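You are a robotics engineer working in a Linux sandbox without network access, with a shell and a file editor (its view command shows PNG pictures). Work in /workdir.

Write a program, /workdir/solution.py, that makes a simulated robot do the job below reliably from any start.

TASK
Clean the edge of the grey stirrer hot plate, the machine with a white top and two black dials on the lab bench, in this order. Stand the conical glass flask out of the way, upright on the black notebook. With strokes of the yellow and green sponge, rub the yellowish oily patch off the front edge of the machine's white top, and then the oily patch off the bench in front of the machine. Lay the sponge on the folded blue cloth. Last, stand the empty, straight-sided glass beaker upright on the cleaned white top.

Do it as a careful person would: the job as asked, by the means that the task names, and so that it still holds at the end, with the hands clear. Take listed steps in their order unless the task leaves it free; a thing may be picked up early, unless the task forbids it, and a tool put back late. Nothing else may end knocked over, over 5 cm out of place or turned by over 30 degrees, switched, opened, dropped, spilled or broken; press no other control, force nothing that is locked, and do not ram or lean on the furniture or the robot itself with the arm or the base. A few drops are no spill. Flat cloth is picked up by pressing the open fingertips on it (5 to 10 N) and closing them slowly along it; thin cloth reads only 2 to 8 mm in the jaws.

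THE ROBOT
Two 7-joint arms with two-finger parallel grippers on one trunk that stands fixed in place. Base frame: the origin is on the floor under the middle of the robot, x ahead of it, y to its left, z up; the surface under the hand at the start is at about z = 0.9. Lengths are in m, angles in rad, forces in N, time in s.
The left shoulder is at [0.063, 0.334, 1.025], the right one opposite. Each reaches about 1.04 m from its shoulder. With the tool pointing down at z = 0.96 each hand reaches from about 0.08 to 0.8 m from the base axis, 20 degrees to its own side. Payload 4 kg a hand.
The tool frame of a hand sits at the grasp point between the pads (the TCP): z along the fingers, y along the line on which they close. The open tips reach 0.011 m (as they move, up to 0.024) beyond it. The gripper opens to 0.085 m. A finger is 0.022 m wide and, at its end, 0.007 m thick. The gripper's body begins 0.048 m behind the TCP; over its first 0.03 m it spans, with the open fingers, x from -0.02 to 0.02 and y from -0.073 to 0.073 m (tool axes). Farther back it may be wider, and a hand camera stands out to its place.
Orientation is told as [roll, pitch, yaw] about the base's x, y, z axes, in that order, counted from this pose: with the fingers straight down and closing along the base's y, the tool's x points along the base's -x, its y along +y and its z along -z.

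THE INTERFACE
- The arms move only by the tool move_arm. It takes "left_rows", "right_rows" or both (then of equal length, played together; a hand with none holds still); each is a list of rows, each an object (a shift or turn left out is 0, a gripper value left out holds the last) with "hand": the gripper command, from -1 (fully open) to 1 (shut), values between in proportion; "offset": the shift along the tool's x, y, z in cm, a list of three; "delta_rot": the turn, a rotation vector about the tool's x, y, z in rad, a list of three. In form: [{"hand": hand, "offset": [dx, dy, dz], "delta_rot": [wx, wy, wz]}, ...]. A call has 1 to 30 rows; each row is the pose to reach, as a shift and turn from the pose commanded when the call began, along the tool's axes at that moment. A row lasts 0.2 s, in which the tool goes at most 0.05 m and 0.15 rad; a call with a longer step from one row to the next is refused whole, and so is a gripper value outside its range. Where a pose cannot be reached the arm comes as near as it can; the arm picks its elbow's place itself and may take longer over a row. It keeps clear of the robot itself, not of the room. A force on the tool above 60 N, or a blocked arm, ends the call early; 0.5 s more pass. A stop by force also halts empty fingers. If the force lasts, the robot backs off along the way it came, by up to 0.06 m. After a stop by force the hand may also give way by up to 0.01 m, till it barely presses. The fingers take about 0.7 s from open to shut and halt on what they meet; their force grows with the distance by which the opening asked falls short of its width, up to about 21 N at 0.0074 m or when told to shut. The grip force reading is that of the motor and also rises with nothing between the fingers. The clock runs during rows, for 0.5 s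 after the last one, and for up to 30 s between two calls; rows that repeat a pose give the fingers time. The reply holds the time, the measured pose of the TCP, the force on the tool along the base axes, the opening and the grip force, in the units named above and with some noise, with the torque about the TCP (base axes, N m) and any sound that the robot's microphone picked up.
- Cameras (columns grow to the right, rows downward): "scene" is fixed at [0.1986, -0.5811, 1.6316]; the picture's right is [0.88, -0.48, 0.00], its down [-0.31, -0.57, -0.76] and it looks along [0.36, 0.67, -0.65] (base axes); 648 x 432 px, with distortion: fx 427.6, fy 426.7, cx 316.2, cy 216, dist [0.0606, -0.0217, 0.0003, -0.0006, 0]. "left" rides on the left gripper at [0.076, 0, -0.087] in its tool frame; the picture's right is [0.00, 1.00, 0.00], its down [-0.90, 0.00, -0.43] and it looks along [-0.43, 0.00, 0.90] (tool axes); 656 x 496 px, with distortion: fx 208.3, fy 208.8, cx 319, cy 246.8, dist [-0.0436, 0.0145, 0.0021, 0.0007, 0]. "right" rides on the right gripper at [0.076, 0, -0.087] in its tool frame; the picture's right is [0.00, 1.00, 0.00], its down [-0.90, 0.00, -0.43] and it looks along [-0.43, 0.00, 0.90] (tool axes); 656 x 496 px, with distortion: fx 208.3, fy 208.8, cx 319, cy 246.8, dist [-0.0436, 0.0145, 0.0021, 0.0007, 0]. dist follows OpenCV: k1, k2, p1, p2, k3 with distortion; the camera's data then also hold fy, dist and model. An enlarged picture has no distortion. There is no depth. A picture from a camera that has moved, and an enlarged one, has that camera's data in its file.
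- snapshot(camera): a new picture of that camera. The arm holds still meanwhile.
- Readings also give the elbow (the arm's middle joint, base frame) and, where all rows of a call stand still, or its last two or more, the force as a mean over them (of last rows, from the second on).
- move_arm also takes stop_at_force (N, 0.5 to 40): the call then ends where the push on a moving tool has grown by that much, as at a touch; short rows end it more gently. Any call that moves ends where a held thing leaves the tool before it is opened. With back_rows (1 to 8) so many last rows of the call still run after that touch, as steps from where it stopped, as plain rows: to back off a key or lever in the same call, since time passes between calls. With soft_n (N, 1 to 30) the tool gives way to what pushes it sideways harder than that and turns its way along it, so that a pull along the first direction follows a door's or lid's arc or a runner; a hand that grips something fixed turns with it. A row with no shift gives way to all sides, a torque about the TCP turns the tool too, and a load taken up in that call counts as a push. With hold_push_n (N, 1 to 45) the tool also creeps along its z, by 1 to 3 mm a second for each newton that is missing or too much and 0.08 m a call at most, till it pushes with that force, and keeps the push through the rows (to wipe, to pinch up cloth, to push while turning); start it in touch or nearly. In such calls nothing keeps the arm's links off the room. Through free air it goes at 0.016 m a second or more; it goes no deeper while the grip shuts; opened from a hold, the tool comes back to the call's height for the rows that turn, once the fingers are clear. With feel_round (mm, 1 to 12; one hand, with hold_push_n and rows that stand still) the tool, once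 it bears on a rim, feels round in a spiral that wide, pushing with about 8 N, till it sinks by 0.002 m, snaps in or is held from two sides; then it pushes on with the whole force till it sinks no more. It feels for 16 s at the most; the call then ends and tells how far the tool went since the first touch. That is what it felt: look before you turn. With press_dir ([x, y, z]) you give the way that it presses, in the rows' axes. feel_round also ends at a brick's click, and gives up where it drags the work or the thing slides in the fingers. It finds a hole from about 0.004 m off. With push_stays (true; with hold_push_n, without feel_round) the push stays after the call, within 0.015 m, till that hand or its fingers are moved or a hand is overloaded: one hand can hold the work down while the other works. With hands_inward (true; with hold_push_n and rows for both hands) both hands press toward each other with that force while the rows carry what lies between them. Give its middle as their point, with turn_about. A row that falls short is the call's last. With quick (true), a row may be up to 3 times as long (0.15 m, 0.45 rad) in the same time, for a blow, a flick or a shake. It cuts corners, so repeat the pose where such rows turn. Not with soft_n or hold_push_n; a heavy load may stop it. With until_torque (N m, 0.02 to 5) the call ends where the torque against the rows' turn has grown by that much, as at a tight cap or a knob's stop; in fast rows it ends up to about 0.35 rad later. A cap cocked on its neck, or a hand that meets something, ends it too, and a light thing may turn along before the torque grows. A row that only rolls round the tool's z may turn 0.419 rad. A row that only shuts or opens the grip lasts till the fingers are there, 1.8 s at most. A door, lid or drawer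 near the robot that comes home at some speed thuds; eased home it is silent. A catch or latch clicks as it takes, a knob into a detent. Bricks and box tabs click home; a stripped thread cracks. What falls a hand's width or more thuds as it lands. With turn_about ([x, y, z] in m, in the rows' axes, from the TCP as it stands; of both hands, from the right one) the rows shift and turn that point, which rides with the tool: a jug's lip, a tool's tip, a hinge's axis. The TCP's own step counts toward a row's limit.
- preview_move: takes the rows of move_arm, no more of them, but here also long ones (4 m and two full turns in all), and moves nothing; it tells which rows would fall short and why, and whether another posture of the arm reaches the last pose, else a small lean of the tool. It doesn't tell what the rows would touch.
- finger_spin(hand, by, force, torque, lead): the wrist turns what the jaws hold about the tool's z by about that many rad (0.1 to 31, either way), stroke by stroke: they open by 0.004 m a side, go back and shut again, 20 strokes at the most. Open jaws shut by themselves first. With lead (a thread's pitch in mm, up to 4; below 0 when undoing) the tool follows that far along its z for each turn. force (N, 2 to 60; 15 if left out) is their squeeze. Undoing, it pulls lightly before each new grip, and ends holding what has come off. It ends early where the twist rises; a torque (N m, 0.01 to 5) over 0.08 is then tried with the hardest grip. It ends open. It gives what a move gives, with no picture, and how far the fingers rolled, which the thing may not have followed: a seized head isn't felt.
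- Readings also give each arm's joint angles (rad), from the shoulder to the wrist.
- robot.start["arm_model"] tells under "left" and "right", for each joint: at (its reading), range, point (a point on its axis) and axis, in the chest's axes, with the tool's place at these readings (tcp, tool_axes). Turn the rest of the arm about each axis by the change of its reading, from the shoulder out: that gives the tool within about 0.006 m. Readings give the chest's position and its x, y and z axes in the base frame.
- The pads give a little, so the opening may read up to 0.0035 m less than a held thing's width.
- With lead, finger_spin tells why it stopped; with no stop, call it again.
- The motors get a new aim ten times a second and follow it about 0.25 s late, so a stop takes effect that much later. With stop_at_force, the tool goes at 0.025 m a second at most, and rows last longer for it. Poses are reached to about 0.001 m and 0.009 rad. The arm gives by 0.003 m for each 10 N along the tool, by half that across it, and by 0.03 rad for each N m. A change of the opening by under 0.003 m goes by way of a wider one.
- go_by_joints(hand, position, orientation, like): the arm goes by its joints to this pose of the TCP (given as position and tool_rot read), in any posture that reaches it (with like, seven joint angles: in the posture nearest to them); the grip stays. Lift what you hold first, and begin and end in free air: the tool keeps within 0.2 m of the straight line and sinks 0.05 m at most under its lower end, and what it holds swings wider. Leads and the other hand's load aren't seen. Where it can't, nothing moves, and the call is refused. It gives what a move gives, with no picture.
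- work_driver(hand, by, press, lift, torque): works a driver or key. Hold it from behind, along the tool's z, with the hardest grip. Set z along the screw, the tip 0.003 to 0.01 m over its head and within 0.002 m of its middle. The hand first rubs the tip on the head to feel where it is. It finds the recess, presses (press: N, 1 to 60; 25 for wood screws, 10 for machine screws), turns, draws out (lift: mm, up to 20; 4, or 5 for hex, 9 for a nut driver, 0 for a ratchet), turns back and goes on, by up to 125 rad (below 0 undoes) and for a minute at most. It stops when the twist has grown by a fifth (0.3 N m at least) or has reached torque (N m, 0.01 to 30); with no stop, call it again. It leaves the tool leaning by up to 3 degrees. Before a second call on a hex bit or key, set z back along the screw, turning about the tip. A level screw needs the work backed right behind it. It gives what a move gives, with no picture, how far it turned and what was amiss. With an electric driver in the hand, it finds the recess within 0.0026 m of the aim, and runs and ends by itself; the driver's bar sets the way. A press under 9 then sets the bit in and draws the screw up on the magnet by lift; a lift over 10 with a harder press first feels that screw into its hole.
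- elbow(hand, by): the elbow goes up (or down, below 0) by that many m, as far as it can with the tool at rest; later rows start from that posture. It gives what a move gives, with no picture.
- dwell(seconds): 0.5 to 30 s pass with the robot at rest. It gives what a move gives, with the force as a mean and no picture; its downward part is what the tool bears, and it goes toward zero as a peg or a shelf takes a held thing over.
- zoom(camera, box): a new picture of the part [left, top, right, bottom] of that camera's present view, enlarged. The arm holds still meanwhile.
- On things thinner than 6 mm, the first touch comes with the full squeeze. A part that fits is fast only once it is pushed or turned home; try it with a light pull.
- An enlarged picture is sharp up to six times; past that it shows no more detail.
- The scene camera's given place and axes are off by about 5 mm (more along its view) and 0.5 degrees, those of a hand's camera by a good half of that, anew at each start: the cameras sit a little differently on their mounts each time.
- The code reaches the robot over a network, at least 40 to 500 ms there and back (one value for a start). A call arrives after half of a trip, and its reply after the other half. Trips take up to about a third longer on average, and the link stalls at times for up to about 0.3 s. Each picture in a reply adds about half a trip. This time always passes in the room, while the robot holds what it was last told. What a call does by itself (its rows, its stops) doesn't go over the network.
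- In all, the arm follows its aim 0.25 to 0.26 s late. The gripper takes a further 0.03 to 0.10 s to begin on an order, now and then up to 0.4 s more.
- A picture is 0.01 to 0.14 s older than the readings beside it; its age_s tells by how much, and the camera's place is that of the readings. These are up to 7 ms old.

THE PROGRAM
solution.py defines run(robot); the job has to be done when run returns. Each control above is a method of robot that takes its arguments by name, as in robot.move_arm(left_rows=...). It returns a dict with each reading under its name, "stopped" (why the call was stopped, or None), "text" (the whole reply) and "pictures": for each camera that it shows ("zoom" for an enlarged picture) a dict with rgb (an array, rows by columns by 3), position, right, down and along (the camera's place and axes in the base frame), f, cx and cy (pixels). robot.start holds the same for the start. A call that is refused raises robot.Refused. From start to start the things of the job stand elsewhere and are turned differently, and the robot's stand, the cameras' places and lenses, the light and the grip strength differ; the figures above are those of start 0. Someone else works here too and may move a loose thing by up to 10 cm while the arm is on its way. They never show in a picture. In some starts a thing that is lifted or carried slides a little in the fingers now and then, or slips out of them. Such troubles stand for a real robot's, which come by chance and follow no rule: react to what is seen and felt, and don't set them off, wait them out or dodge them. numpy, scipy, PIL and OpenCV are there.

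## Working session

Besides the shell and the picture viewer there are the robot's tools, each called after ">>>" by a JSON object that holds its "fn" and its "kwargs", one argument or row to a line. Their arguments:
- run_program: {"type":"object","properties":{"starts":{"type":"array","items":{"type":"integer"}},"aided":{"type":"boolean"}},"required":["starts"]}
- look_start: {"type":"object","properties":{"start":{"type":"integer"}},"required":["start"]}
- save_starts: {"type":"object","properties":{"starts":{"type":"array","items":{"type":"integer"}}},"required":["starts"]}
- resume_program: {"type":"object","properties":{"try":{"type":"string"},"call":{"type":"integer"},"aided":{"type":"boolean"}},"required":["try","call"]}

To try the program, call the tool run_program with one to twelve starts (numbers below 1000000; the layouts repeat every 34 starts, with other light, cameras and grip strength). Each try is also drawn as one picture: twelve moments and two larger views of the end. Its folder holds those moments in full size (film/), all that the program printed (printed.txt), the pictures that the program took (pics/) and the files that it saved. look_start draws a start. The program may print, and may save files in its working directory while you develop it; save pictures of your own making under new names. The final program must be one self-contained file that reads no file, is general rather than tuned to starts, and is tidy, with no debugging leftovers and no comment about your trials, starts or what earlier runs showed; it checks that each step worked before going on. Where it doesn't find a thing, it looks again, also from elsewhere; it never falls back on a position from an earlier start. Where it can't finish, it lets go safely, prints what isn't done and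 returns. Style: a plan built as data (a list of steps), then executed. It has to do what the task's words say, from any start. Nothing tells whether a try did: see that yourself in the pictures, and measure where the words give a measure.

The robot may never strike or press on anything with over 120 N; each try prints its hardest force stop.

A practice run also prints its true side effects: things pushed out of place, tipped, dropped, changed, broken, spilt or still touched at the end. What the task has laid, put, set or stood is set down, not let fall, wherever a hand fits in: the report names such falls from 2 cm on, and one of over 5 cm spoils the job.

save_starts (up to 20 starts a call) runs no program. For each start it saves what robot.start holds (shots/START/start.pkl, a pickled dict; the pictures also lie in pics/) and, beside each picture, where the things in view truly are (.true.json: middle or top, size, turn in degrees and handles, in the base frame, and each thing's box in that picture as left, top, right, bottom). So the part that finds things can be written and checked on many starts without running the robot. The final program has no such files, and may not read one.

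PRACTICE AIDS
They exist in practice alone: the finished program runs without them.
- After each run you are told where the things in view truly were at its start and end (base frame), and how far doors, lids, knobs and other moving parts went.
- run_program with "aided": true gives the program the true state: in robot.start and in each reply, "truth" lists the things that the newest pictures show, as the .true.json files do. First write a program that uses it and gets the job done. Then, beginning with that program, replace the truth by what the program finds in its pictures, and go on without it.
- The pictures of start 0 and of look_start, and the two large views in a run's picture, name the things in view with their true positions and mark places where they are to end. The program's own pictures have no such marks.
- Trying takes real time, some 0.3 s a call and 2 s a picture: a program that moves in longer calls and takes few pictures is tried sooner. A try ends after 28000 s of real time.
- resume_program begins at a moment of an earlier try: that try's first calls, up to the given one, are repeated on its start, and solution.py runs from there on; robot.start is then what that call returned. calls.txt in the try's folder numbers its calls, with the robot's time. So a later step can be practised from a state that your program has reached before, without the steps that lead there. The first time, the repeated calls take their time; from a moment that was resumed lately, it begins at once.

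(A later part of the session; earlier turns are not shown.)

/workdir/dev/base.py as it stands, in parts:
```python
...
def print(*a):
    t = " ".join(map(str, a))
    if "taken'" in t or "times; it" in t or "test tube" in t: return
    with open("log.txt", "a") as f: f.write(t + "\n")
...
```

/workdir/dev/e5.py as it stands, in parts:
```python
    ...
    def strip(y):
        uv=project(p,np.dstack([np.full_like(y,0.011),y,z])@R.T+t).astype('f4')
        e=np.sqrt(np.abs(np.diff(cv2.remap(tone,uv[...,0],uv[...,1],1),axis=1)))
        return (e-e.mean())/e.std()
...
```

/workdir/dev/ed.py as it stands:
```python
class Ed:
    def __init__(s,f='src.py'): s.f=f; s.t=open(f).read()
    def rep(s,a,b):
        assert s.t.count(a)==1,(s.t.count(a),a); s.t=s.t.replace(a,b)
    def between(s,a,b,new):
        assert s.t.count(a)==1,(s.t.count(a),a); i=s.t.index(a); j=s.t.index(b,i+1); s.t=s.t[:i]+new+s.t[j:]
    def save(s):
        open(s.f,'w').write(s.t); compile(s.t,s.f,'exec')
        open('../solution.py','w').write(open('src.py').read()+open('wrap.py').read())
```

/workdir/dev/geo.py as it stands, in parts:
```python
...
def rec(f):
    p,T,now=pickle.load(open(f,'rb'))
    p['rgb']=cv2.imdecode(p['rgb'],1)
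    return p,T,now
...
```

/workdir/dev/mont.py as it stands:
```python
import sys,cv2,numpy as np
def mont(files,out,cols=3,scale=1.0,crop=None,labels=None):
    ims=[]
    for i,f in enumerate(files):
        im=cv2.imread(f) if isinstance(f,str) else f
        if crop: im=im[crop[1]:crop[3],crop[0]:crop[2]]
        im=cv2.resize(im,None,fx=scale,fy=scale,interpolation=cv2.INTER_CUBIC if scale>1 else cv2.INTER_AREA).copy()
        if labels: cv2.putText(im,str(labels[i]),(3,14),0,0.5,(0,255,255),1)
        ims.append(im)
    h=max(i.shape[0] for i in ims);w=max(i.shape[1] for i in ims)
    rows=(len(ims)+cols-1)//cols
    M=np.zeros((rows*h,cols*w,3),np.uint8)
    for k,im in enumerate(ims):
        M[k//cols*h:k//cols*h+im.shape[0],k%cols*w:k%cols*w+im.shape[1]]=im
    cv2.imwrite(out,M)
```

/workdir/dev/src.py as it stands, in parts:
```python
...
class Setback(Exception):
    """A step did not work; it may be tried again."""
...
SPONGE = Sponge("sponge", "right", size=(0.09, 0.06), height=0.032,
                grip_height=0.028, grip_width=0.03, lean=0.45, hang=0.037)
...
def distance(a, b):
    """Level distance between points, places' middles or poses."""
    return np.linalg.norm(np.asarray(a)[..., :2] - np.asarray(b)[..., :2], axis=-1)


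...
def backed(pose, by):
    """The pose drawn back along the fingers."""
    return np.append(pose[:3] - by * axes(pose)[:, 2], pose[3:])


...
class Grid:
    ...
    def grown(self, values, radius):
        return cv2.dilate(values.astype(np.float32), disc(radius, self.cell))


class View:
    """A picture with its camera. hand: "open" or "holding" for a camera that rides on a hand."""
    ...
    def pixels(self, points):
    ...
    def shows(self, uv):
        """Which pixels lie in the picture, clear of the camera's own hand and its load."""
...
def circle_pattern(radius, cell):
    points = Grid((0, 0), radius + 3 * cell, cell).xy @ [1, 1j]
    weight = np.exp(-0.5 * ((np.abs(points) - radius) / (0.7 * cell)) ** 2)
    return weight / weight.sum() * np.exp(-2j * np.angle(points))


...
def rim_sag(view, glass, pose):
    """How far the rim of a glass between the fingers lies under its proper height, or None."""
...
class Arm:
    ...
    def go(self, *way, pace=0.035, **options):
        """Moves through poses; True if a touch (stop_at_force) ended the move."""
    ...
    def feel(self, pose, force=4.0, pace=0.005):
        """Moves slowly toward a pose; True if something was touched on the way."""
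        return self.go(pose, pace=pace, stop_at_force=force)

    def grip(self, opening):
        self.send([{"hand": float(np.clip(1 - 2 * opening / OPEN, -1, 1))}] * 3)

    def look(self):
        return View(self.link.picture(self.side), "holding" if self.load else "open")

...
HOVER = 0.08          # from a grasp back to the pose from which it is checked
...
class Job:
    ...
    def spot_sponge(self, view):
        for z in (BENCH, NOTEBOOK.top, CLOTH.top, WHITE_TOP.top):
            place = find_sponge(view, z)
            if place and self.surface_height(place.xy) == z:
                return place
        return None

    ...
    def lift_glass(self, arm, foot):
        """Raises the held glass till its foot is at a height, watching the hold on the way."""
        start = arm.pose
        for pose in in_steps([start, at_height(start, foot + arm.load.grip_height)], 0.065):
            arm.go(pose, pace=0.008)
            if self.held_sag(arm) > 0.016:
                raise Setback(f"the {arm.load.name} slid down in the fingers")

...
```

```bash
cd /workdir/dev; python3 - <<'E'
from geo import *
from src import *
from mont import mont
import glob
p=rec(glob.glob('/workdir/runs/012_start5/x_050_*')[0])[0]
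v=View(p,'open');im=p['rgb'][...,::-1].copy()
uv=np.dstack(np.meshgrid(np.arange(656),np.arange(496)))
cs,_=cv2.findContours(v.shows(uv).astype(np.uint8),cv2.RETR_LIST,cv2.CHAIN_APPROX_NONE);cv2.drawContours(im,cs,-1,(255,128,0),1)
cv2.circle(im,tuple(int(k) for k in v.pixels([0.843,0.438,0.932])),25,(0,0,255),1)
ims=[im]+[cv2.imread(sorted(glob.glob('/workdir/runs/009_start4/film/*'))[-1])]
print(sorted(glob.glob('/workdir/runs/009_start4/film/*')))
mont(ims,'m1.png',2,1)
E
```

```text
['/workdir/runs/009_start4/film/00_0s.png', '/workdir/runs/009_start4/film/01_25s.png', '/workdir/runs/009_start4/film/02_43s.png', '/workdir/runs/009_start4/film/03_67s.png', '/workdir/runs/009_start4/film/04_91s.png', '/workdir/runs/009_start4/film/05_116s.png', '/workdir/runs/009_start4/film/06_155s.png', '/workdir/runs/009_start4/film/07_204s.png', '/workdir/runs/009_start4/film/08_263s.png', '/workdir/runs/009_start4/film/09_328s.png', '/workdir/runs/009_start4/film/10_411s.png', '/workdir/runs/009_start4/film/11_499s.png']
```

View /workdir/dev/m1.png

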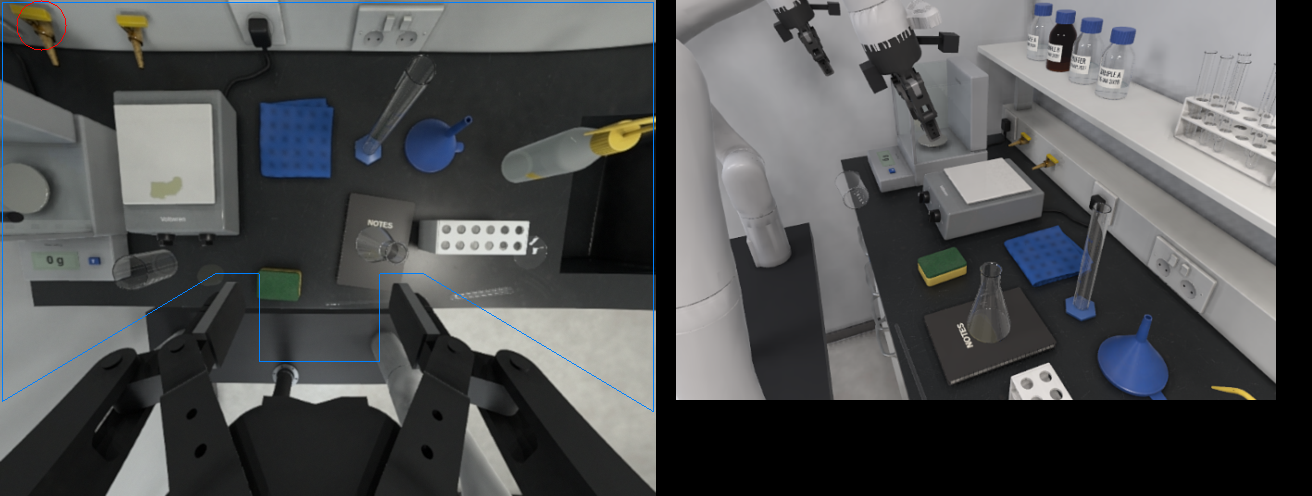

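```bash
cd /workdir/dev; python3 - <<'E'
from ed import Ed
e=Ed()
e.rep('''            if 0.8 < ratios.min() and ratios.max() < 1.3 and seen[grid.grown(blob, 0.003) > 0].all():
''','''            filled = blob.sum() * grid.cell ** 2 / np.prod(ratios * SPONGE.size)
            if (0.8 < ratios.min() and ratios.max() < 1.3 and filled > 0.8 and green[blob].mean() > 0.02
                    and seen[grid.grown(blob, 0.003) > 0].all()):
''')
e.rep("[[0.41, -0.11, 1.28, 0, 0.33],","[[0.36, -0.10, 1.28, 0, 0.35],")
e.rep('''            return self.spot_sponge(views[SPONGE.hand])
''','''            return next(filter(None, map(self.spot_sponge, [views[SPONGE.hand], *earlier])), None)
''')
e.rep("pattern = foot / foot.sum() - around / around.sum()","pattern = foot / foot.sum() - 3 * around / around.sum()")
e.rep("circle_pattern(radius + 0.001, grid.cell), distance(grid.xy, pose) < 0.014","circle_pattern(radius + 0.002, grid.cell), distance(grid.xy, pose) < 0.014")
e.rep("fits > 0.88 * fits.max())] if fits.max() > 0.55 else None","fits > min(0.86 * fits.max(), 0.76))] if fits.max() > 0.5 else None")
e.rep('''    """How far the rim of a glass between the fingers lies under its proper height, or None."""''','''    """How far under its proper height the rim of a glass between the fingers seems to be, or None."""''')
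e.between("        blocked = arm.feel(grasp)","    def lift_glass(",'''        if arm.feel(grasp) or rim_sag(arm.look(), glass, arm.pose) is None:
            arm.go(backed(grasp, HOVER), pace=0.015)
            raise Setback(f"the fingers did not get round the {glass.name}")
        arm.load, arm.source = glass, grasp
        arm.grip(glass.grip_width - 0.012)
        if abs(arm.opening - glass.grip_width) > 0.007:
            raise Setback(f"the fingers did not close on the {glass.name}")
        arm.first_sag = rim_sag(arm.look(), glass, arm.pose) or 0.0

    def held_sag(self, arm):
        """How far the held glass has slid down in the fingers."""
        glass = arm.load
        if arm.opening < glass.grip_width - 0.008:
            raise Setback(f"the {glass.name} slipped out of the fingers")
        sag = rim_sag(arm.look(), glass, arm.pose)
        return 0.0 if sag is None else max(sag - arm.first_sag, 0.0)

''')
e.save()
E
cat > sm.py <<'E'
import sys,re,glob
for d in sorted(glob.glob(f'/workdir/runs/{sys.argv[1]}_start*'),key=lambda d:int(d.split('start')[1])):
    L=open(d+'/log.txt').read().split('\n')
    g=lambda k:[l.split('=> ')[1].strip() for l in L if k in l and '=>' in l]
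    sc=lambda k:' '.join(x.split('score ')[1][2:]+('N' if x.startswith('None') else '') for x in g(k))
    sag=lambda k:' '.join(x if x=='None' else str(round(1000*float(x))) for x in g(k))
    print(d.split('_')[-1],'| fl',sc('measure_glass flask'),'sag',sag('rim_sag flask'),'| bk',sc('measure_glass beaker'),'sag',sag('rim_sag beaker'),'| top',sc('] white top'),'nb',sc('] notebook'),'cl',sc('] blue cloth'),'cyl',sc('find_cyl'),'bal',sc('find_bal'),'| oil',' '.join(re.search(r'\d+',x)[0] for x in g('find_oil')),'| room',min(float(l.split('room ')[1]) for l in L if 'room ' in l and '> ' in l))
E
```

```text
(no output)
```

>>> {"fn": "run_program", "kwargs": {
  "starts": [5,11,12,13,14,15,16,17],
  "aided": true
}}

```text
start 5: the program ran to its end; ended at 538 s after 224 calls; force stops 0; side effects: none; picture: runs/013_start5/film.png
truly, at the start (base frame, m): conical flask middle [0.572, 0.177, 1.072], turned -5.0 degrees; notebook middle [0.408, -0.238, 0.906], turned -98.0 degrees; sponge middle [0.314, -0.02, 0.916]; folded cleaning cloth middle [0.64, -0.06, 0.91], turned 90.0 degrees; lab beaker middle [0.356, 0.262, 0.947], turned -49.0 degrees; plate top [0.578, 0.17, 1.0], turned -90.0 degrees; lab balance side door middle [0.518, 0.339, 1.091], slid to 0.0 (shut 0.0, open 0.108); stirrer plate heat dial middle [0.421, 0.215, 0.95], turned to 270.0 degrees (shut 270.0, open 0.0); stirrer plate stir dial middle [0.421, 0.125, 0.95], turned to 0.0 degrees (shut 0.0, open 180.0); lab balance tare button middle [0.373, 0.378, 0.951], slid to -0.0 (shut 0.0, open 0.002); measuring cylinder middle [0.618, -0.22, 1.025], turned -90.0 degrees; stirring rod middle [0.268, -0.25, 0.903], turned -87.0 degrees; stirrer plate middle [0.562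, 0.17, 0.95], turned -90.0 degrees; balance pan middle [0.518, 0.44, 0.993], turned 90.0 degrees; lab balance middle [0.493, 0.44, 1.055], turned -90.0 degrees; test tube rack middle [0.428, -0.44, 0.937], turned -90.0 degrees
truly, at the end (base frame, m): conical flask middle [0.406, -0.237, 0.985], turned -35.0 degrees; notebook middle [0.408, -0.238, 0.906], turned -98.0 degrees; sponge middle [0.626, -0.058, 0.936]; folded cleaning cloth middle [0.64, -0.06, 0.91], turned 90.0 degrees; lab beaker middle [0.576, 0.172, 1.047], turned -52.0 degrees; plate top [0.578, 0.17, 1.0], turned -90.0 degrees; lab balance side door middle [0.518, 0.339, 1.091], slid to 0.0 (shut 0.0, open 0.108); lab balance tare button middle [0.373, 0.378, 0.951], slid to -0.0 (shut 0.0, open 0.002); balance pan middle [0.518, 0.44, 0.993], turned 90.0 degrees; stirrer plate heat dial middle [0.421, 0.215, 0.95], turned to 270.0 degrees (shut 270.0, open 0.0); lab balance middle [0.493, 0.44, 1.055], turned -90.0 degrees; stirrer plate stir dial middle [0.421, 0.125, 0.95], turned to 0.0 degrees (shut 0.0, open 180.0); measuring cylinder middle [0.618, -0.22, 1.025], turned -90.0 degrees; stirring rod middle [0.268, -0.25, 0.903], turned -87.0 degrees; stirrer plate middle [0.562, 0.17, 0.95], turned -90.0 degrees
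truly, parts that move: lab balance side door slides from 0 (shut) to 108 (open) mm: 0 at the start, 0 to 0 on the way, 0 at the end; stirrer plate heat dial turns from 270 (shut) to 0 (open) degrees: 270 at the start, 270 to 270 on the way, 270 at the end; stirrer plate stir dial turns from 0 (shut) to 180 (open) degrees: 0 at the start, 0 to 0 on the way, 0 at the end; lab balance tare button slides from 0 (shut) to 2 (open) mm: -0 at the start, -0 to -0 on the way, -0 at the end; right lab bench gas tap turns from 0 (shut) to 88 (open) degrees: 0 at the start, 0 to 0 on the way, 0 at the end; top lab bench drawer slides from 0 (shut) to 525 (open) mm: 0 at the start, 0 to 0 on the way, 0 at the end; socket switch turns from -7 (shut) to 7 (open) degrees: -7 at the start, -7 to -7 on the way, -7 at the end; second socket switch turns from -7 (shut) to 7 (open) degrees: 7 at the start, 7 to 7 on the way, 7 at the end
All steps are done.

start 11: the program ran to its end; ended at 68 s after 168 calls; force stops 0; side effects: none; picture: runs/013_start11/film.png
truly, at the start (base frame, m): conical flask middle [0.645, 0.164, 1.072], turned 9.0 degrees; notebook middle [0.495, -0.21, 0.906], turned -168.0 degrees; sponge middle [0.577, -0.019, 0.916]; folded cleaning cloth middle [0.776, -0.06, 0.91], turned -7.0 degrees; lab beaker middle [0.39, 0.346, 0.947], turned 90.0 degrees; plate top [0.678, 0.17, 1.0], turned -90.0 degrees; stirrer plate heat dial middle [0.521, 0.215, 0.95], turned to 270.0 degrees (shut 270.0, open 0.0); stirrer plate stir dial middle [0.521, 0.125, 0.95], turned to 0.0 degrees (shut 0.0, open 180.0); stirring rod middle [0.368, -0.25, 0.903], turned -87.0 degrees; lab balance side door middle [0.618, 0.339, 1.091], slid to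 0.0 (shut 0.0, open 0.108); lab balance tare button middle [0.473, 0.378, 0.951], slid to -0.0 (shut 0.0, open 0.002); stirrer plate middle [0.662, 0.17, 0.95], turned -90.0 degrees; measuring cylinder middle [0.718, -0.22, 1.025], turned -90.0 degrees
truly, at the end (base frame, m): conical flask middle [0.645, 0.164, 1.072], turned 9.0 degrees; notebook middle [0.495, -0.21, 0.906], turned -168.0 degrees; sponge middle [0.577, -0.019, 0.916]; folded cleaning cloth middle [0.776, -0.06, 0.91], turned -7.0 degrees; lab beaker middle [0.39, 0.346, 0.947], turned 90.0 degrees; plate top [0.678, 0.17, 1.0], turned -90.0 degrees; lab balance side door middle [0.618, 0.339, 1.091], slid to 0.0 (shut 0.0, open 0.108); lab balance tare button middle [0.473, 0.378, 0.951], slid to -0.0 (shut 0.0, open 0.002); stirrer plate heat dial middle [0.521, 0.215, 0.95], turned to 270.0 degrees (shut 270.0, open 0.0); stirrer plate stir dial middle [0.521, 0.125, 0.95], turned to 0.0 degrees (shut 0.0, open 180.0); balance pan middle [0.618, 0.44, 0.993], turned 90.0 degrees; lab balance middle [0.593, 0.44, 1.055], turned -90.0 degrees; stirrer plate middle [0.662, 0.17, 0.95], turned -90.0 degrees
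truly, parts that move: stirrer plate heat dial turns from 270 (shut) to 0 (open) degrees: 270 at the start, 270 to 270 on the way, 270 at the end; stirrer plate stir dial turns from 0 (shut) to 180 (open) degrees: 0 at the start, 0 to 0 on the way, 0 at the end; lab balance side door slides from 0 (shut) to 108 (open) mm: 0 at the start, 0 to 0 on the way, 0 at the end; lab balance tare button slides from 0 (shut) to 2 (open) mm: -0 at the start, -0 to -0 on the way, -0 at the end; top lab bench drawer slides from 0 (shut) to 525 (open) mm: 0 at the start, 0 to 0 on the way, 0 at the end
Could not stand the flask on the notebook: go_by_joints was refused: it found no way there; nothing moved.
Could not stand the flask on the notebook: the hand did not get in line with the flask.
Could not stand the flask on the notebook: the hand did not get in line with the flask.
Could not stand the flask on the notebook: the hand did not get in line with the flask.
Could not stand the flask on the notebook: the hand did not get in line with the flask.
Could not take the right hand clear: stopped in row 8 (right hand): the arm was blocked (hand on the other arm); the commanded pose is now the measured one.
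Not done: stand the flask on the notebook; take the sponge; rub the oil off the white top; rub the oil off the bench; lay the sponge on the cloth; take the right hand clear; stand the beaker on the white top; take the left hand clear.

start 12: the program ran to its end; ended at 388 s after 210 calls; force stops 0; side effects: none; picture: runs/013_start12/film.png
truly, at the start (base frame, m): conical flask middle [0.608, 0.07, 1.072], turned 90.0 degrees; notebook middle [0.47, -0.31, 0.906], turned 90.0 degrees; sponge middle [0.453, -0.135, 0.916]; folded cleaning cloth middle [0.69, -0.16, 0.91], turned 90.0 degrees; lab beaker middle [0.403, 0.166, 0.947], turned -109.0 degrees; plate top [0.628, 0.07, 1.0], turned -90.0 degrees; lab balance side door middle [0.568, 0.239, 1.091], slid to 0.0 (shut 0.0, open 0.108); stirrer plate heat dial middle [0.471, 0.115, 0.95], turned to 270.0 degrees (shut 270.0, open 0.0); stirrer plate stir dial middle [0.471, 0.025, 0.95], turned to 0.0 degrees (shut 0.0, open 180.0); lab balance tare button middle [0.423, 0.278, 0.951], slid to -0.0 (shut 0.0, open 0.002); stirrer plate middle [0.613, 0.07, 0.95], turned -90.0 degrees; stirring rod middle [0.318, -0.35, 0.903], turned -87.0 degrees; balance pan middle [0.568, 0.34, 0.993], turned 90.0 degrees; lab balance middle [0.543, 0.34, 1.055], turned -90.0 degrees; measuring cylinder middle [0.668, -0.32, 1.025], turned -90.0 degrees
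truly, at the end (base frame, m): conical flask middle [0.472, -0.303, 0.985], turned 57.0 degrees; notebook middle [0.47, -0.31, 0.906], turned 90.0 degrees; sponge middle [0.669, -0.166, 0.936]; folded cleaning cloth middle [0.69, -0.16, 0.91], turned 90.0 degrees; lab beaker middle [0.62, 0.076, 1.047], turned -79.0 degrees; plate top [0.628, 0.07, 1.0], turned -90.0 degrees; lab balance side door middle [0.568, 0.239, 1.091], slid to 0.0 (shut 0.0, open 0.108); lab balance tare button middle [0.423, 0.278, 0.951], slid to -0.0 (shut 0.0, open 0.002); stirrer plate stir dial middle [0.471, 0.025, 0.95], turned to 0.0 degrees (shut 0.0, open 180.0); balance pan middle [0.568, 0.34, 0.993], turned 90.0 degrees; lab balance middle [0.543, 0.34, 1.055], turned -90.0 degrees; stirrer plate heat dial middle [0.471, 0.115, 0.95], turned to 270.0 degrees (shut 270.0, open 0.0)
truly, parts that move: lab balance side door slides from 0 (shut) to 108 (open) mm: 0 at the start, 0 to 0 on the way, 0 at the end; stirrer plate heat dial turns from 270 (shut) to 0 (open) degrees: 270 at the start, 270 to 270 on the way, 270 at the end; stirrer plate stir dial turns from 0 (shut) to 180 (open) degrees: 0 at the start, 0 to 0 on the way, 0 at the end; lab balance tare button slides from 0 (shut) to 2 (open) mm: -0 at the start, -0 to -0 on the way, -0 at the end; right lab bench gas tap turns from 0 (shut) to 88 (open) degrees: 0 at the start, 0 to 0 on the way, 0 at the end; top lab bench drawer slides from 0 (shut) to 525 (open) mm: 0 at the start, 0 to 0 on the way, 0 at the end; second lab bench drawer slides from 0 (shut) to 525 (open) mm: 0 at the start, 0 to 0 on the way, 0 at the end; socket switch turns from -7 (shut) to 7 (open) degrees: -7 at the start, -7 to -7 on the way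, -7 at the end
All steps are done.

start 13: the program ran to its end; ended at 421 s after 231 calls; force stops 0; side effects: none; picture: runs/013_start13/film.png
truly, at the start (base frame, m): conical flask middle [0.601, 0.085, 1.072], turned 49.0 degrees; notebook middle [0.429, -0.29, 0.906], turned 2.0 degrees; sponge middle [0.361, -0.111, 0.916]; folded cleaning cloth middle [0.69, -0.16, 0.91], turned 90.0 degrees; lab beaker middle [0.374, 0.163, 0.947], turned -114.0 degrees; plate top [0.628, 0.07, 1.0], turned -90.0 degrees; lab balance side door middle [0.568, 0.239, 1.091], slid to 0.0 (shut 0.0, open 0.108); stirrer plate heat dial middle [0.471, 0.115, 0.95], turned to 270.0 degrees (shut 270.0, open 0.0); lab balance tare button middle [0.423, 0.278, 0.951], slid to -0.0 (shut 0.0, open 0.002); stirrer plate stir dial middle [0.471, 0.025, 0.95], turned to 0.0 degrees (shut 0.0, open 180.0); balance pan middle [0.568, 0.34, 0.993], turned 90.0 degrees; stirrer plate middle [0.613, 0.07, 0.95], turned -90.0 degrees; lab balance middle [0.543, 0.34, 1.055], turned -90.0 degrees; stirring rod middle [0.318, -0.35, 0.903], turned -87.0 degrees; measuring cylinder middle [0.668, -0.32, 1.025], turned -90.0 degrees
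truly, at the end (base frame, m): conical flask middle [0.429, -0.295, 0.985], turned 18.0 degrees; notebook middle [0.429, -0.29, 0.906], turned 2.0 degrees; sponge middle [0.666, -0.165, 0.936]; folded cleaning cloth middle [0.69, -0.16, 0.91], turned 90.0 degrees; lab beaker middle [0.632, 0.066, 1.047], turned -76.0 degrees; plate top [0.628, 0.07, 1.0], turned -90.0 degrees; lab balance side door middle [0.568, 0.239, 1.091], slid to 0.0 (shut 0.0, open 0.108); lab balance tare button middle [0.423, 0.278, 0.951], slid to -0.0 (shut 0.0, open 0.002); stirrer plate stir dial middle [0.471, 0.025, 0.95], turned to 0.0 degrees (shut 0.0, open 180.0); balance pan middle [0.568, 0.34, 0.993], turned 90.0 degrees; lab balance middle [0.543, 0.34, 1.055], turned -90.0 degrees; stirrer plate heat dial middle [0.471, 0.115, 0.95], turned to 270.0 degrees (shut 270.0, open 0.0)
truly, parts that move: lab balance side door slides from 0 (shut) to 108 (open) mm: 0 at the start, 0 to 0 on the way, 0 at the end; stirrer plate heat dial turns from 270 (shut) to 0 (open) degrees: 270 at the start, 270 to 270 on the way, 270 at the end; lab balance tare button slides from 0 (shut) to 2 (open) mm: -0 at the start, -0 to -0 on the way, -0 at the end; stirrer plate stir dial turns from 0 (shut) to 180 (open) degrees: 0 at the start, 0 to 0 on the way, 0 at the end; right lab bench gas tap turns from 0 (shut) to 88 (open) degrees: 0 at the start, 0 to 0 on the way, 0 at the end; top lab bench drawer slides from 0 (shut) to 525 (open) mm: 0 at the start, 0 to 0 on the way, 0 at the end; second lab bench drawer slides from 0 (shut) to 525 (open) mm: 0 at the start, 0 to 0 on the way, 0 at the end; socket switch turns from -7 (shut) to 7 (open) degrees: -7 at the start, -7 to -7 on the way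, -7 at the end
All steps are done.

start 14: the program ran to its end; ended at 348 s after 189 calls; force stops 0; side effects: none; picture: runs/013_start14/film.png
truly, at the start (base frame, m): conical flask middle [0.608, 0.12, 1.072], turned 90.0 degrees; notebook middle [0.441, -0.271, 0.906], turned 177.0 degrees; sponge middle [0.392, -0.046, 0.916]; folded cleaning cloth middle [0.672, -0.108, 0.91], turned 176.0 degrees; lab beaker middle [0.351, 0.225, 0.947], turned 82.0 degrees; plate top [0.628, 0.12, 1.0], turned -90.0 degrees; stirrer plate heat dial middle [0.471, 0.165, 0.95], turned to 270.0 degrees (shut 270.0, open 0.0); lab balance side door middle [0.568, 0.289, 1.091], slid to 0.0 (shut 0.0, open 0.108); stirrer plate stir dial middle [0.471, 0.075, 0.95], turned to 0.0 degrees (shut 0.0, open 180.0); lab balance tare button middle [0.423, 0.328, 0.951], slid to -0.0 (shut 0.0, open 0.002); stirring rod middle [0.318, -0.3, 0.903], turned -87.0 degrees; stirrer plate middle [0.613, 0.12, 0.95], turned -90.0 degrees; balance pan middle [0.568, 0.39, 0.993], turned 90.0 degrees; measuring cylinder middle [0.668, -0.27, 1.025], turned -90.0 degrees; lab balance middle [0.543, 0.39, 1.055], turned -90.0 degrees
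truly, at the end (base frame, m): conical flask middle [0.436, -0.274, 0.985], turned 56.0 degrees; notebook middle [0.441, -0.271, 0.906], turned 177.0 degrees; sponge middle [0.665, -0.108, 0.936]; folded cleaning cloth middle [0.672, -0.108, 0.91], turned 176.0 degrees; lab beaker middle [0.626, 0.117, 1.047], turned 114.0 degrees; plate top [0.628, 0.12, 1.0], turned -90.0 degrees; lab balance side door middle [0.568, 0.289, 1.091], slid to 0.0 (shut 0.0, open 0.108); lab balance tare button middle [0.423, 0.328, 0.951], slid to -0.0 (shut 0.0, open 0.002); balance pan middle [0.568, 0.39, 0.993], turned 90.0 degrees; stirrer plate stir dial middle [0.471, 0.075, 0.95], turned to 0.0 degrees (shut 0.0, open 180.0); lab balance middle [0.543, 0.39, 1.055], turned -90.0 degrees; stirrer plate heat dial middle [0.471, 0.165, 0.95], turned to 270.0 degrees (shut 270.0, open 0.0); stirring rod middle [0.318, -0.3, 0.903], turned -87.0 degrees
truly, parts that move: stirrer plate heat dial turns from 270 (shut) to 0 (open) degrees: 270 at the start, 270 to 270 on the way, 270 at the end; lab balance side door slides from 0 (shut) to 108 (open) mm: 0 at the start, 0 to 0 on the way, 0 at the end; stirrer plate stir dial turns from 0 (shut) to 180 (open) degrees: 0 at the start, 0 to 0 on the way, 0 at the end; lab balance tare button slides from 0 (shut) to 2 (open) mm: -0 at the start, -0 to -0 on the way, -0 at the end; right lab bench gas tap turns from 0 (shut) to 88 (open) degrees: 0 at the start, 0 to 0 on the way, 0 at the end; top lab bench drawer slides from 0 (shut) to 525 (open) mm: 0 at the start, 0 to 0 on the way, 0 at the end; second lab bench drawer slides from 0 (shut) to 525 (open) mm: 0 at the start, 0 to 0 on the way, 0 at the end; socket switch turns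 from -7 (shut) to 7 (open) degrees: -7 at the start, -7 to -7 on the way, -7 at the end
All steps are done.

start 15: the program ran to its end; ended at 356 s after 188 calls; force stops 0; side effects: none; picture: runs/013_start15/film.png
truly, at the start (base frame, m): conical flask middle [0.608, 0.12, 1.072], turned 90.0 degrees; notebook middle [0.47, -0.26, 0.906], turned 90.0 degrees; sponge middle [0.485, -0.088, 0.916]; folded cleaning cloth middle [0.69, -0.11, 0.91], turned 90.0 degrees; lab beaker middle [0.34, 0.296, 0.947], turned 90.0 degrees; plate top [0.628, 0.12, 1.0], turned -90.0 degrees; lab balance side door middle [0.568, 0.289, 1.091], slid to 0.0 (shut 0.0, open 0.108); stirrer plate heat dial middle [0.471, 0.165, 0.95], turned to 270.0 degrees (shut 270.0, open 0.0); lab balance tare button middle [0.423, 0.328, 0.951], slid to -0.0 (shut 0.0, open 0.002); stirrer plate stir dial middle [0.471, 0.075, 0.95], turned to 0.0 degrees (shut 0.0, open 180.0); stirring rod middle [0.318, -0.3, 0.903], turned -87.0 degrees; balance pan middle [0.568, 0.39, 0.993], turned 90.0 degrees; lab balance middle [0.543, 0.39, 1.055], turned -90.0 degrees; stirrer plate middle [0.613, 0.12, 0.95], turned -90.0 degrees; measuring cylinder middle [0.668, -0.27, 1.025], turned -90.0 degrees
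truly, at the end (base frame, m): conical flask middle [0.474, -0.249, 0.985], turned 61.0 degrees; notebook middle [0.47, -0.26, 0.906], turned 90.0 degrees; sponge middle [0.635, -0.109, 0.936]; folded cleaning cloth middle [0.691, -0.109, 0.91], turned 90.0 degrees; lab beaker middle [0.622, 0.121, 1.047], turned 105.0 degrees; plate top [0.628, 0.12, 1.0], turned -90.0 degrees; lab balance side door middle [0.568, 0.289, 1.091], slid to 0.0 (shut 0.0, open 0.108); lab balance tare button middle [0.423, 0.328, 0.951], slid to -0.0 (shut 0.0, open 0.002); balance pan middle [0.568, 0.39, 0.993], turned 90.0 degrees; stirrer plate stir dial middle [0.471, 0.075, 0.95], turned to 0.0 degrees (shut 0.0, open 180.0); lab balance middle [0.543, 0.39, 1.055], turned -90.0 degrees; stirrer plate heat dial middle [0.471, 0.165, 0.95], turned to 270.0 degrees (shut 270.0, open 0.0); stirring rod middle [0.318, -0.3, 0.903], turned -87.0 degrees
truly, parts that move: lab balance side door slides from 0 (shut) to 108 (open) mm: 0 at the start, 0 to 0 on the way, 0 at the end; stirrer plate heat dial turns from 270 (shut) to 0 (open) degrees: 270 at the start, 270 to 270 on the way, 270 at the end; lab balance tare button slides from 0 (shut) to 2 (open) mm: -0 at the start, -0 to -0 on the way, -0 at the end; stirrer plate stir dial turns from 0 (shut) to 180 (open) degrees: 0 at the start, 0 to 0 on the way, 0 at the end; right lab bench gas tap turns from 0 (shut) to 88 (open) degrees: 0 at the start, 0 to 0 on the way, 0 at the end; top lab bench drawer slides from 0 (shut) to 525 (open) mm: 0 at the start, 0 to 0 on the way, 0 at the end; second lab bench drawer slides from 0 (shut) to 525 (open) mm: 0 at the start, 0 to 0 on the way, 0 at the end; socket switch turns from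 -7 (shut) to 7 (open) degrees: -7 at the start, -7 to -7 on the way, -7 at the end
All steps are done.

start 16: the program ran to its end; ended at 353 s after 173 calls; force stops 0; side effects: none; picture: runs/013_start16/film.png
truly, at the start (base frame, m): conical flask middle [0.561, 0.051, 1.072], turned 123.0 degrees; notebook middle [0.42, -0.31, 0.906], turned 90.0 degrees; sponge middle [0.299, -0.067, 0.916]; folded cleaning cloth middle [0.64, -0.16, 0.91], turned 90.0 degrees; lab beaker middle [0.29, 0.246, 0.947], turned 90.0 degrees; plate top [0.578, 0.07, 1.0], turned -90.0 degrees; lab balance side door middle [0.518, 0.239, 1.091], slid to 0.0 (shut 0.0, open 0.108); stirrer plate heat dial middle [0.421, 0.115, 0.95], turned to 270.0 degrees (shut 270.0, open 0.0); stirrer plate stir dial middle [0.421, 0.025, 0.95], turned to 0.0 degrees (shut 0.0, open 180.0); lab balance tare button middle [0.373, 0.278, 0.951], slid to -0.0 (shut 0.0, open 0.002); stirrer plate middle [0.563, 0.07, 0.95], turned -90.0 degrees; balance pan middle [0.518, 0.34, 0.993], turned 90.0 degrees; lab balance middle [0.493, 0.34, 1.055], turned -90.0 degrees; stirring rod middle [0.268, -0.35, 0.903], turned -87.0 degrees; measuring cylinder middle [0.618, -0.32, 1.025], turned -90.0 degrees
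truly, at the end (base frame, m): conical flask middle [0.42, -0.306, 0.985], turned 86.0 degrees; notebook middle [0.42, -0.31, 0.906], turned 90.0 degrees; sponge middle [0.621, -0.16, 0.936]; folded cleaning cloth middle [0.64, -0.16, 0.91], turned 90.0 degrees; lab beaker middle [0.576, 0.07, 1.047], turned 102.0 degrees; plate top [0.578, 0.07, 1.0], turned -90.0 degrees; lab balance side door middle [0.518, 0.239, 1.091], slid to 0.0 (shut 0.0, open 0.108); lab balance tare button middle [0.373, 0.278, 0.951], slid to -0.0 (shut 0.0, open 0.002); balance pan middle [0.518, 0.34, 0.993], turned 90.0 degrees; lab balance middle [0.493, 0.34, 1.055], turned -90.0 degrees; stirrer plate stir dial middle [0.421, 0.025, 0.95], turned to 0.0 degrees (shut 0.0, open 180.0); stirrer plate heat dial middle [0.421, 0.115, 0.95], turned to 270.0 degrees (shut 270.0, open 0.0); stirrer plate middle [0.563, 0.07, 0.95], turned -90.0 degrees; measuring cylinder middle [0.618, -0.32, 1.025], turned -90.0 degrees
truly, parts that move: lab balance side door slides from 0 (shut) to 108 (open) mm: 0 at the start, 0 to 0 on the way, 0 at the end; stirrer plate heat dial turns from 270 (shut) to 0 (open) degrees: 270 at the start, 270 to 270 on the way, 270 at the end; stirrer plate stir dial turns from 0 (shut) to 180 (open) degrees: 0 at the start, 0 to 0 on the way, 0 at the end; lab balance tare button slides from 0 (shut) to 2 (open) mm: -0 at the start, -0 to -0 on the way, -0 at the end; right lab bench gas tap turns from 0 (shut) to 88 (open) degrees: 0 at the start, 0 to 0 on the way, 0 at the end; top lab bench drawer slides from 0 (shut) to 525 (open) mm: 0 at the start, 0 to 0 on the way, 0 at the end; second lab bench drawer slides from 0 (shut) to 525 (open) mm: 0 at the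 start, 0 to 0 on the way, 0 at the end; socket switch turns from -7 (shut) to 7 (open) degrees: -7 at the start, -7 to -7 on the way, -7 at the end
All steps are done.

start 17: the program ran to its end; ended at 343 s after 191 calls; force stops 0; side effects: none; picture: runs/013_start17/film.png
truly, at the start (base frame, m): conical flask middle [0.599, 0.13, 1.072], turned 162.0 degrees; notebook middle [0.43, -0.263, 0.906], turned -173.0 degrees; sponge middle [0.46, -0.078, 0.916]; folded cleaning cloth middle [0.69, -0.11, 0.91], turned 90.0 degrees; lab beaker middle [0.362, 0.226, 0.947], turned -17.0 degrees; plate top [0.628, 0.12, 1.0], turned -90.0 degrees; stirrer plate heat dial middle [0.471, 0.165, 0.95], turned to 270.0 degrees (shut 270.0, open 0.0); lab balance side door middle [0.568, 0.289, 1.091], slid to 0.0 (shut 0.0, open 0.108); stirrer plate stir dial middle [0.471, 0.075, 0.95], turned to 0.0 degrees (shut 0.0, open 180.0); lab balance tare button middle [0.423, 0.328, 0.951], slid to -0.0 (shut 0.0, open 0.002); stirring rod middle [0.318, -0.3, 0.903], turned -87.0 degrees; stirrer plate middle [0.613, 0.12, 0.95], turned -90.0 degrees; balance pan middle [0.568, 0.39, 0.993], turned 90.0 degrees; lab balance middle [0.543, 0.39, 1.055], turned -90.0 degrees; measuring cylinder middle [0.668, -0.27, 1.025], turned -90.0 degrees; test tube rack middle [0.478, -0.49, 0.937], turned -90.0 degrees
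truly, at the end (base frame, m): conical flask middle [0.427, -0.258, 0.985], turned 135.0 degrees; notebook middle [0.43, -0.263, 0.906], turned -173.0 degrees; sponge middle [0.665, -0.113, 0.936]; folded cleaning cloth middle [0.69, -0.11, 0.91], turned 90.0 degrees; lab beaker middle [0.62, 0.114, 1.047], turned -1.0 degrees; plate top [0.628, 0.12, 1.0], turned -90.0 degrees; lab balance side door middle [0.568, 0.289, 1.091], slid to 0.0 (shut 0.0, open 0.108); lab balance tare button middle [0.423, 0.328, 0.951], slid to -0.0 (shut 0.0, open 0.002); balance pan middle [0.568, 0.39, 0.993], turned 90.0 degrees; stirrer plate stir dial middle [0.471, 0.075, 0.95], turned to 0.0 degrees (shut 0.0, open 180.0); lab balance middle [0.543, 0.39, 1.055], turned -90.0 degrees; stirrer plate heat dial middle [0.471, 0.165, 0.95], turned to 270.0 degrees (shut 270.0, open 0.0); stirring rod middle [0.318, -0.3, 0.903], turned -87.0 degrees
truly, parts that move: stirrer plate heat dial turns from 270 (shut) to 0 (open) degrees: 270 at the start, 270 to 270 on the way, 270 at the end; lab balance side door slides from 0 (shut) to 108 (open) mm: 0 at the start, 0 to 0 on the way, 0 at the end; stirrer plate stir dial turns from 0 (shut) to 180 (open) degrees: 0 at the start, 0 to 0 on the way, 0 at the end; lab balance tare button slides from 0 (shut) to 2 (open) mm: -0 at the start, -0 to -0 on the way, -0 at the end; right lab bench gas tap turns from 0 (shut) to 88 (open) degrees: 0 at the start, 0 to 0 on the way, 0 at the end; top lab bench drawer slides from 0 (shut) to 525 (open) mm: 0 at the start, 0 to 0 on the way, 0 at the end; second lab bench drawer slides from 0 (shut) to 525 (open) mm: 0 at the start, 0 to 0 on the way, 0 at the end; socket switch turns from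 -7 (shut) to 7 (open) degrees: -7 at the start, -7 to -7 on the way, -7 at the end
All steps are done.
```

```bash
cd /workdir/dev; python3 sm.py 013
```

```text
start5 | fl 57 85 63 sag -6 3 3 3 | bk 76 77 77 85 95 sag 3 6 6 9 6 | top 73 75 nb 68 34 60 cl 68 75 47 cyl 59 bal 61 | oil 1672 0 0 2608 0 0 | room 0.0252
start11 | fl 36N 24N 27N 36N 62 57 46N 36N 62 35N 17N 62 35N 17N 62 36N 17N 62 36N 17N 62 35N 17N 62 36N 17N 62 36N 17N 62 35N 17N 62 36N 17N 62 36N 17N 62 36N 17N 62 36N 17N 62 36N 17N 62 35N 17N 62 36N 17N 62 36N 17N 62 36N 17N 62 36N 17N 62 36N 17N 62 35N 17N 62 36N 17N 62 35N 17N 62 sag  | bk 87 sag  | top 69 nb 71 cl 62 cyl 56 bal 51 | oil  | room 0.0108
start12 | fl 77 83 61 sag -6 6 3 3 | bk 48N 75 75 75 84 96 sag 6 15 6 18 6 | top 61 76 nb 66 39 58 cl 57 75 47 cyl 40 bal 56 | oil 805 0 0 2294 0 0 | room 0.0227
start13 | fl 79 85 60 sag -6 3 6 0 | bk 71 71 71 81 92 sag -9 -6 -6 -6 -6 | top 65 76 nb 68 23 60 71 cl 55 75 47 cyl 49 bal 49 | oil 567 0 0 2335 0 0 | room 0.0181
start14 | fl 76 85 59 sag -9 3 0 3 | bk 72 73 73 85 94 sag -3 0 0 0 -3 | top 65 77 nb 67 24 68 59 cl 63 72 46 cyl 45 bal 53 | oil 836 0 0 2390 0 0 | room 0.0252
start15 | fl 74 82 61 sag -9 3 3 0 | bk 84 84 83 87 94 sag 3 6 3 3 6 | top 67 77 nb 66 35 59 cl 61 75 48 cyl 51 bal 52 | oil 815 0 0 2634 0 0 | room 0.0245
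start16 | fl 81 85 59 sag -6 3 3 3 | bk 73 74 74 88 95 sag 0 0 0 3 0 | top 72 78 nb 60 39 56 cl 56 75 47 cyl 43 bal 57 | oil 1217 0 0 2350 0 0 | room 0.0281
start17 | fl 80 81 83 63 sag -3 9 9 6 | bk 77 77 77 84 95 sag 6 6 6 6 6 | top 62 75 nb 65 20N 71 63 cl 63 72 45 cyl 35 bal 52 | oil 141 0 0 2189 0 0 | room 0.025
```

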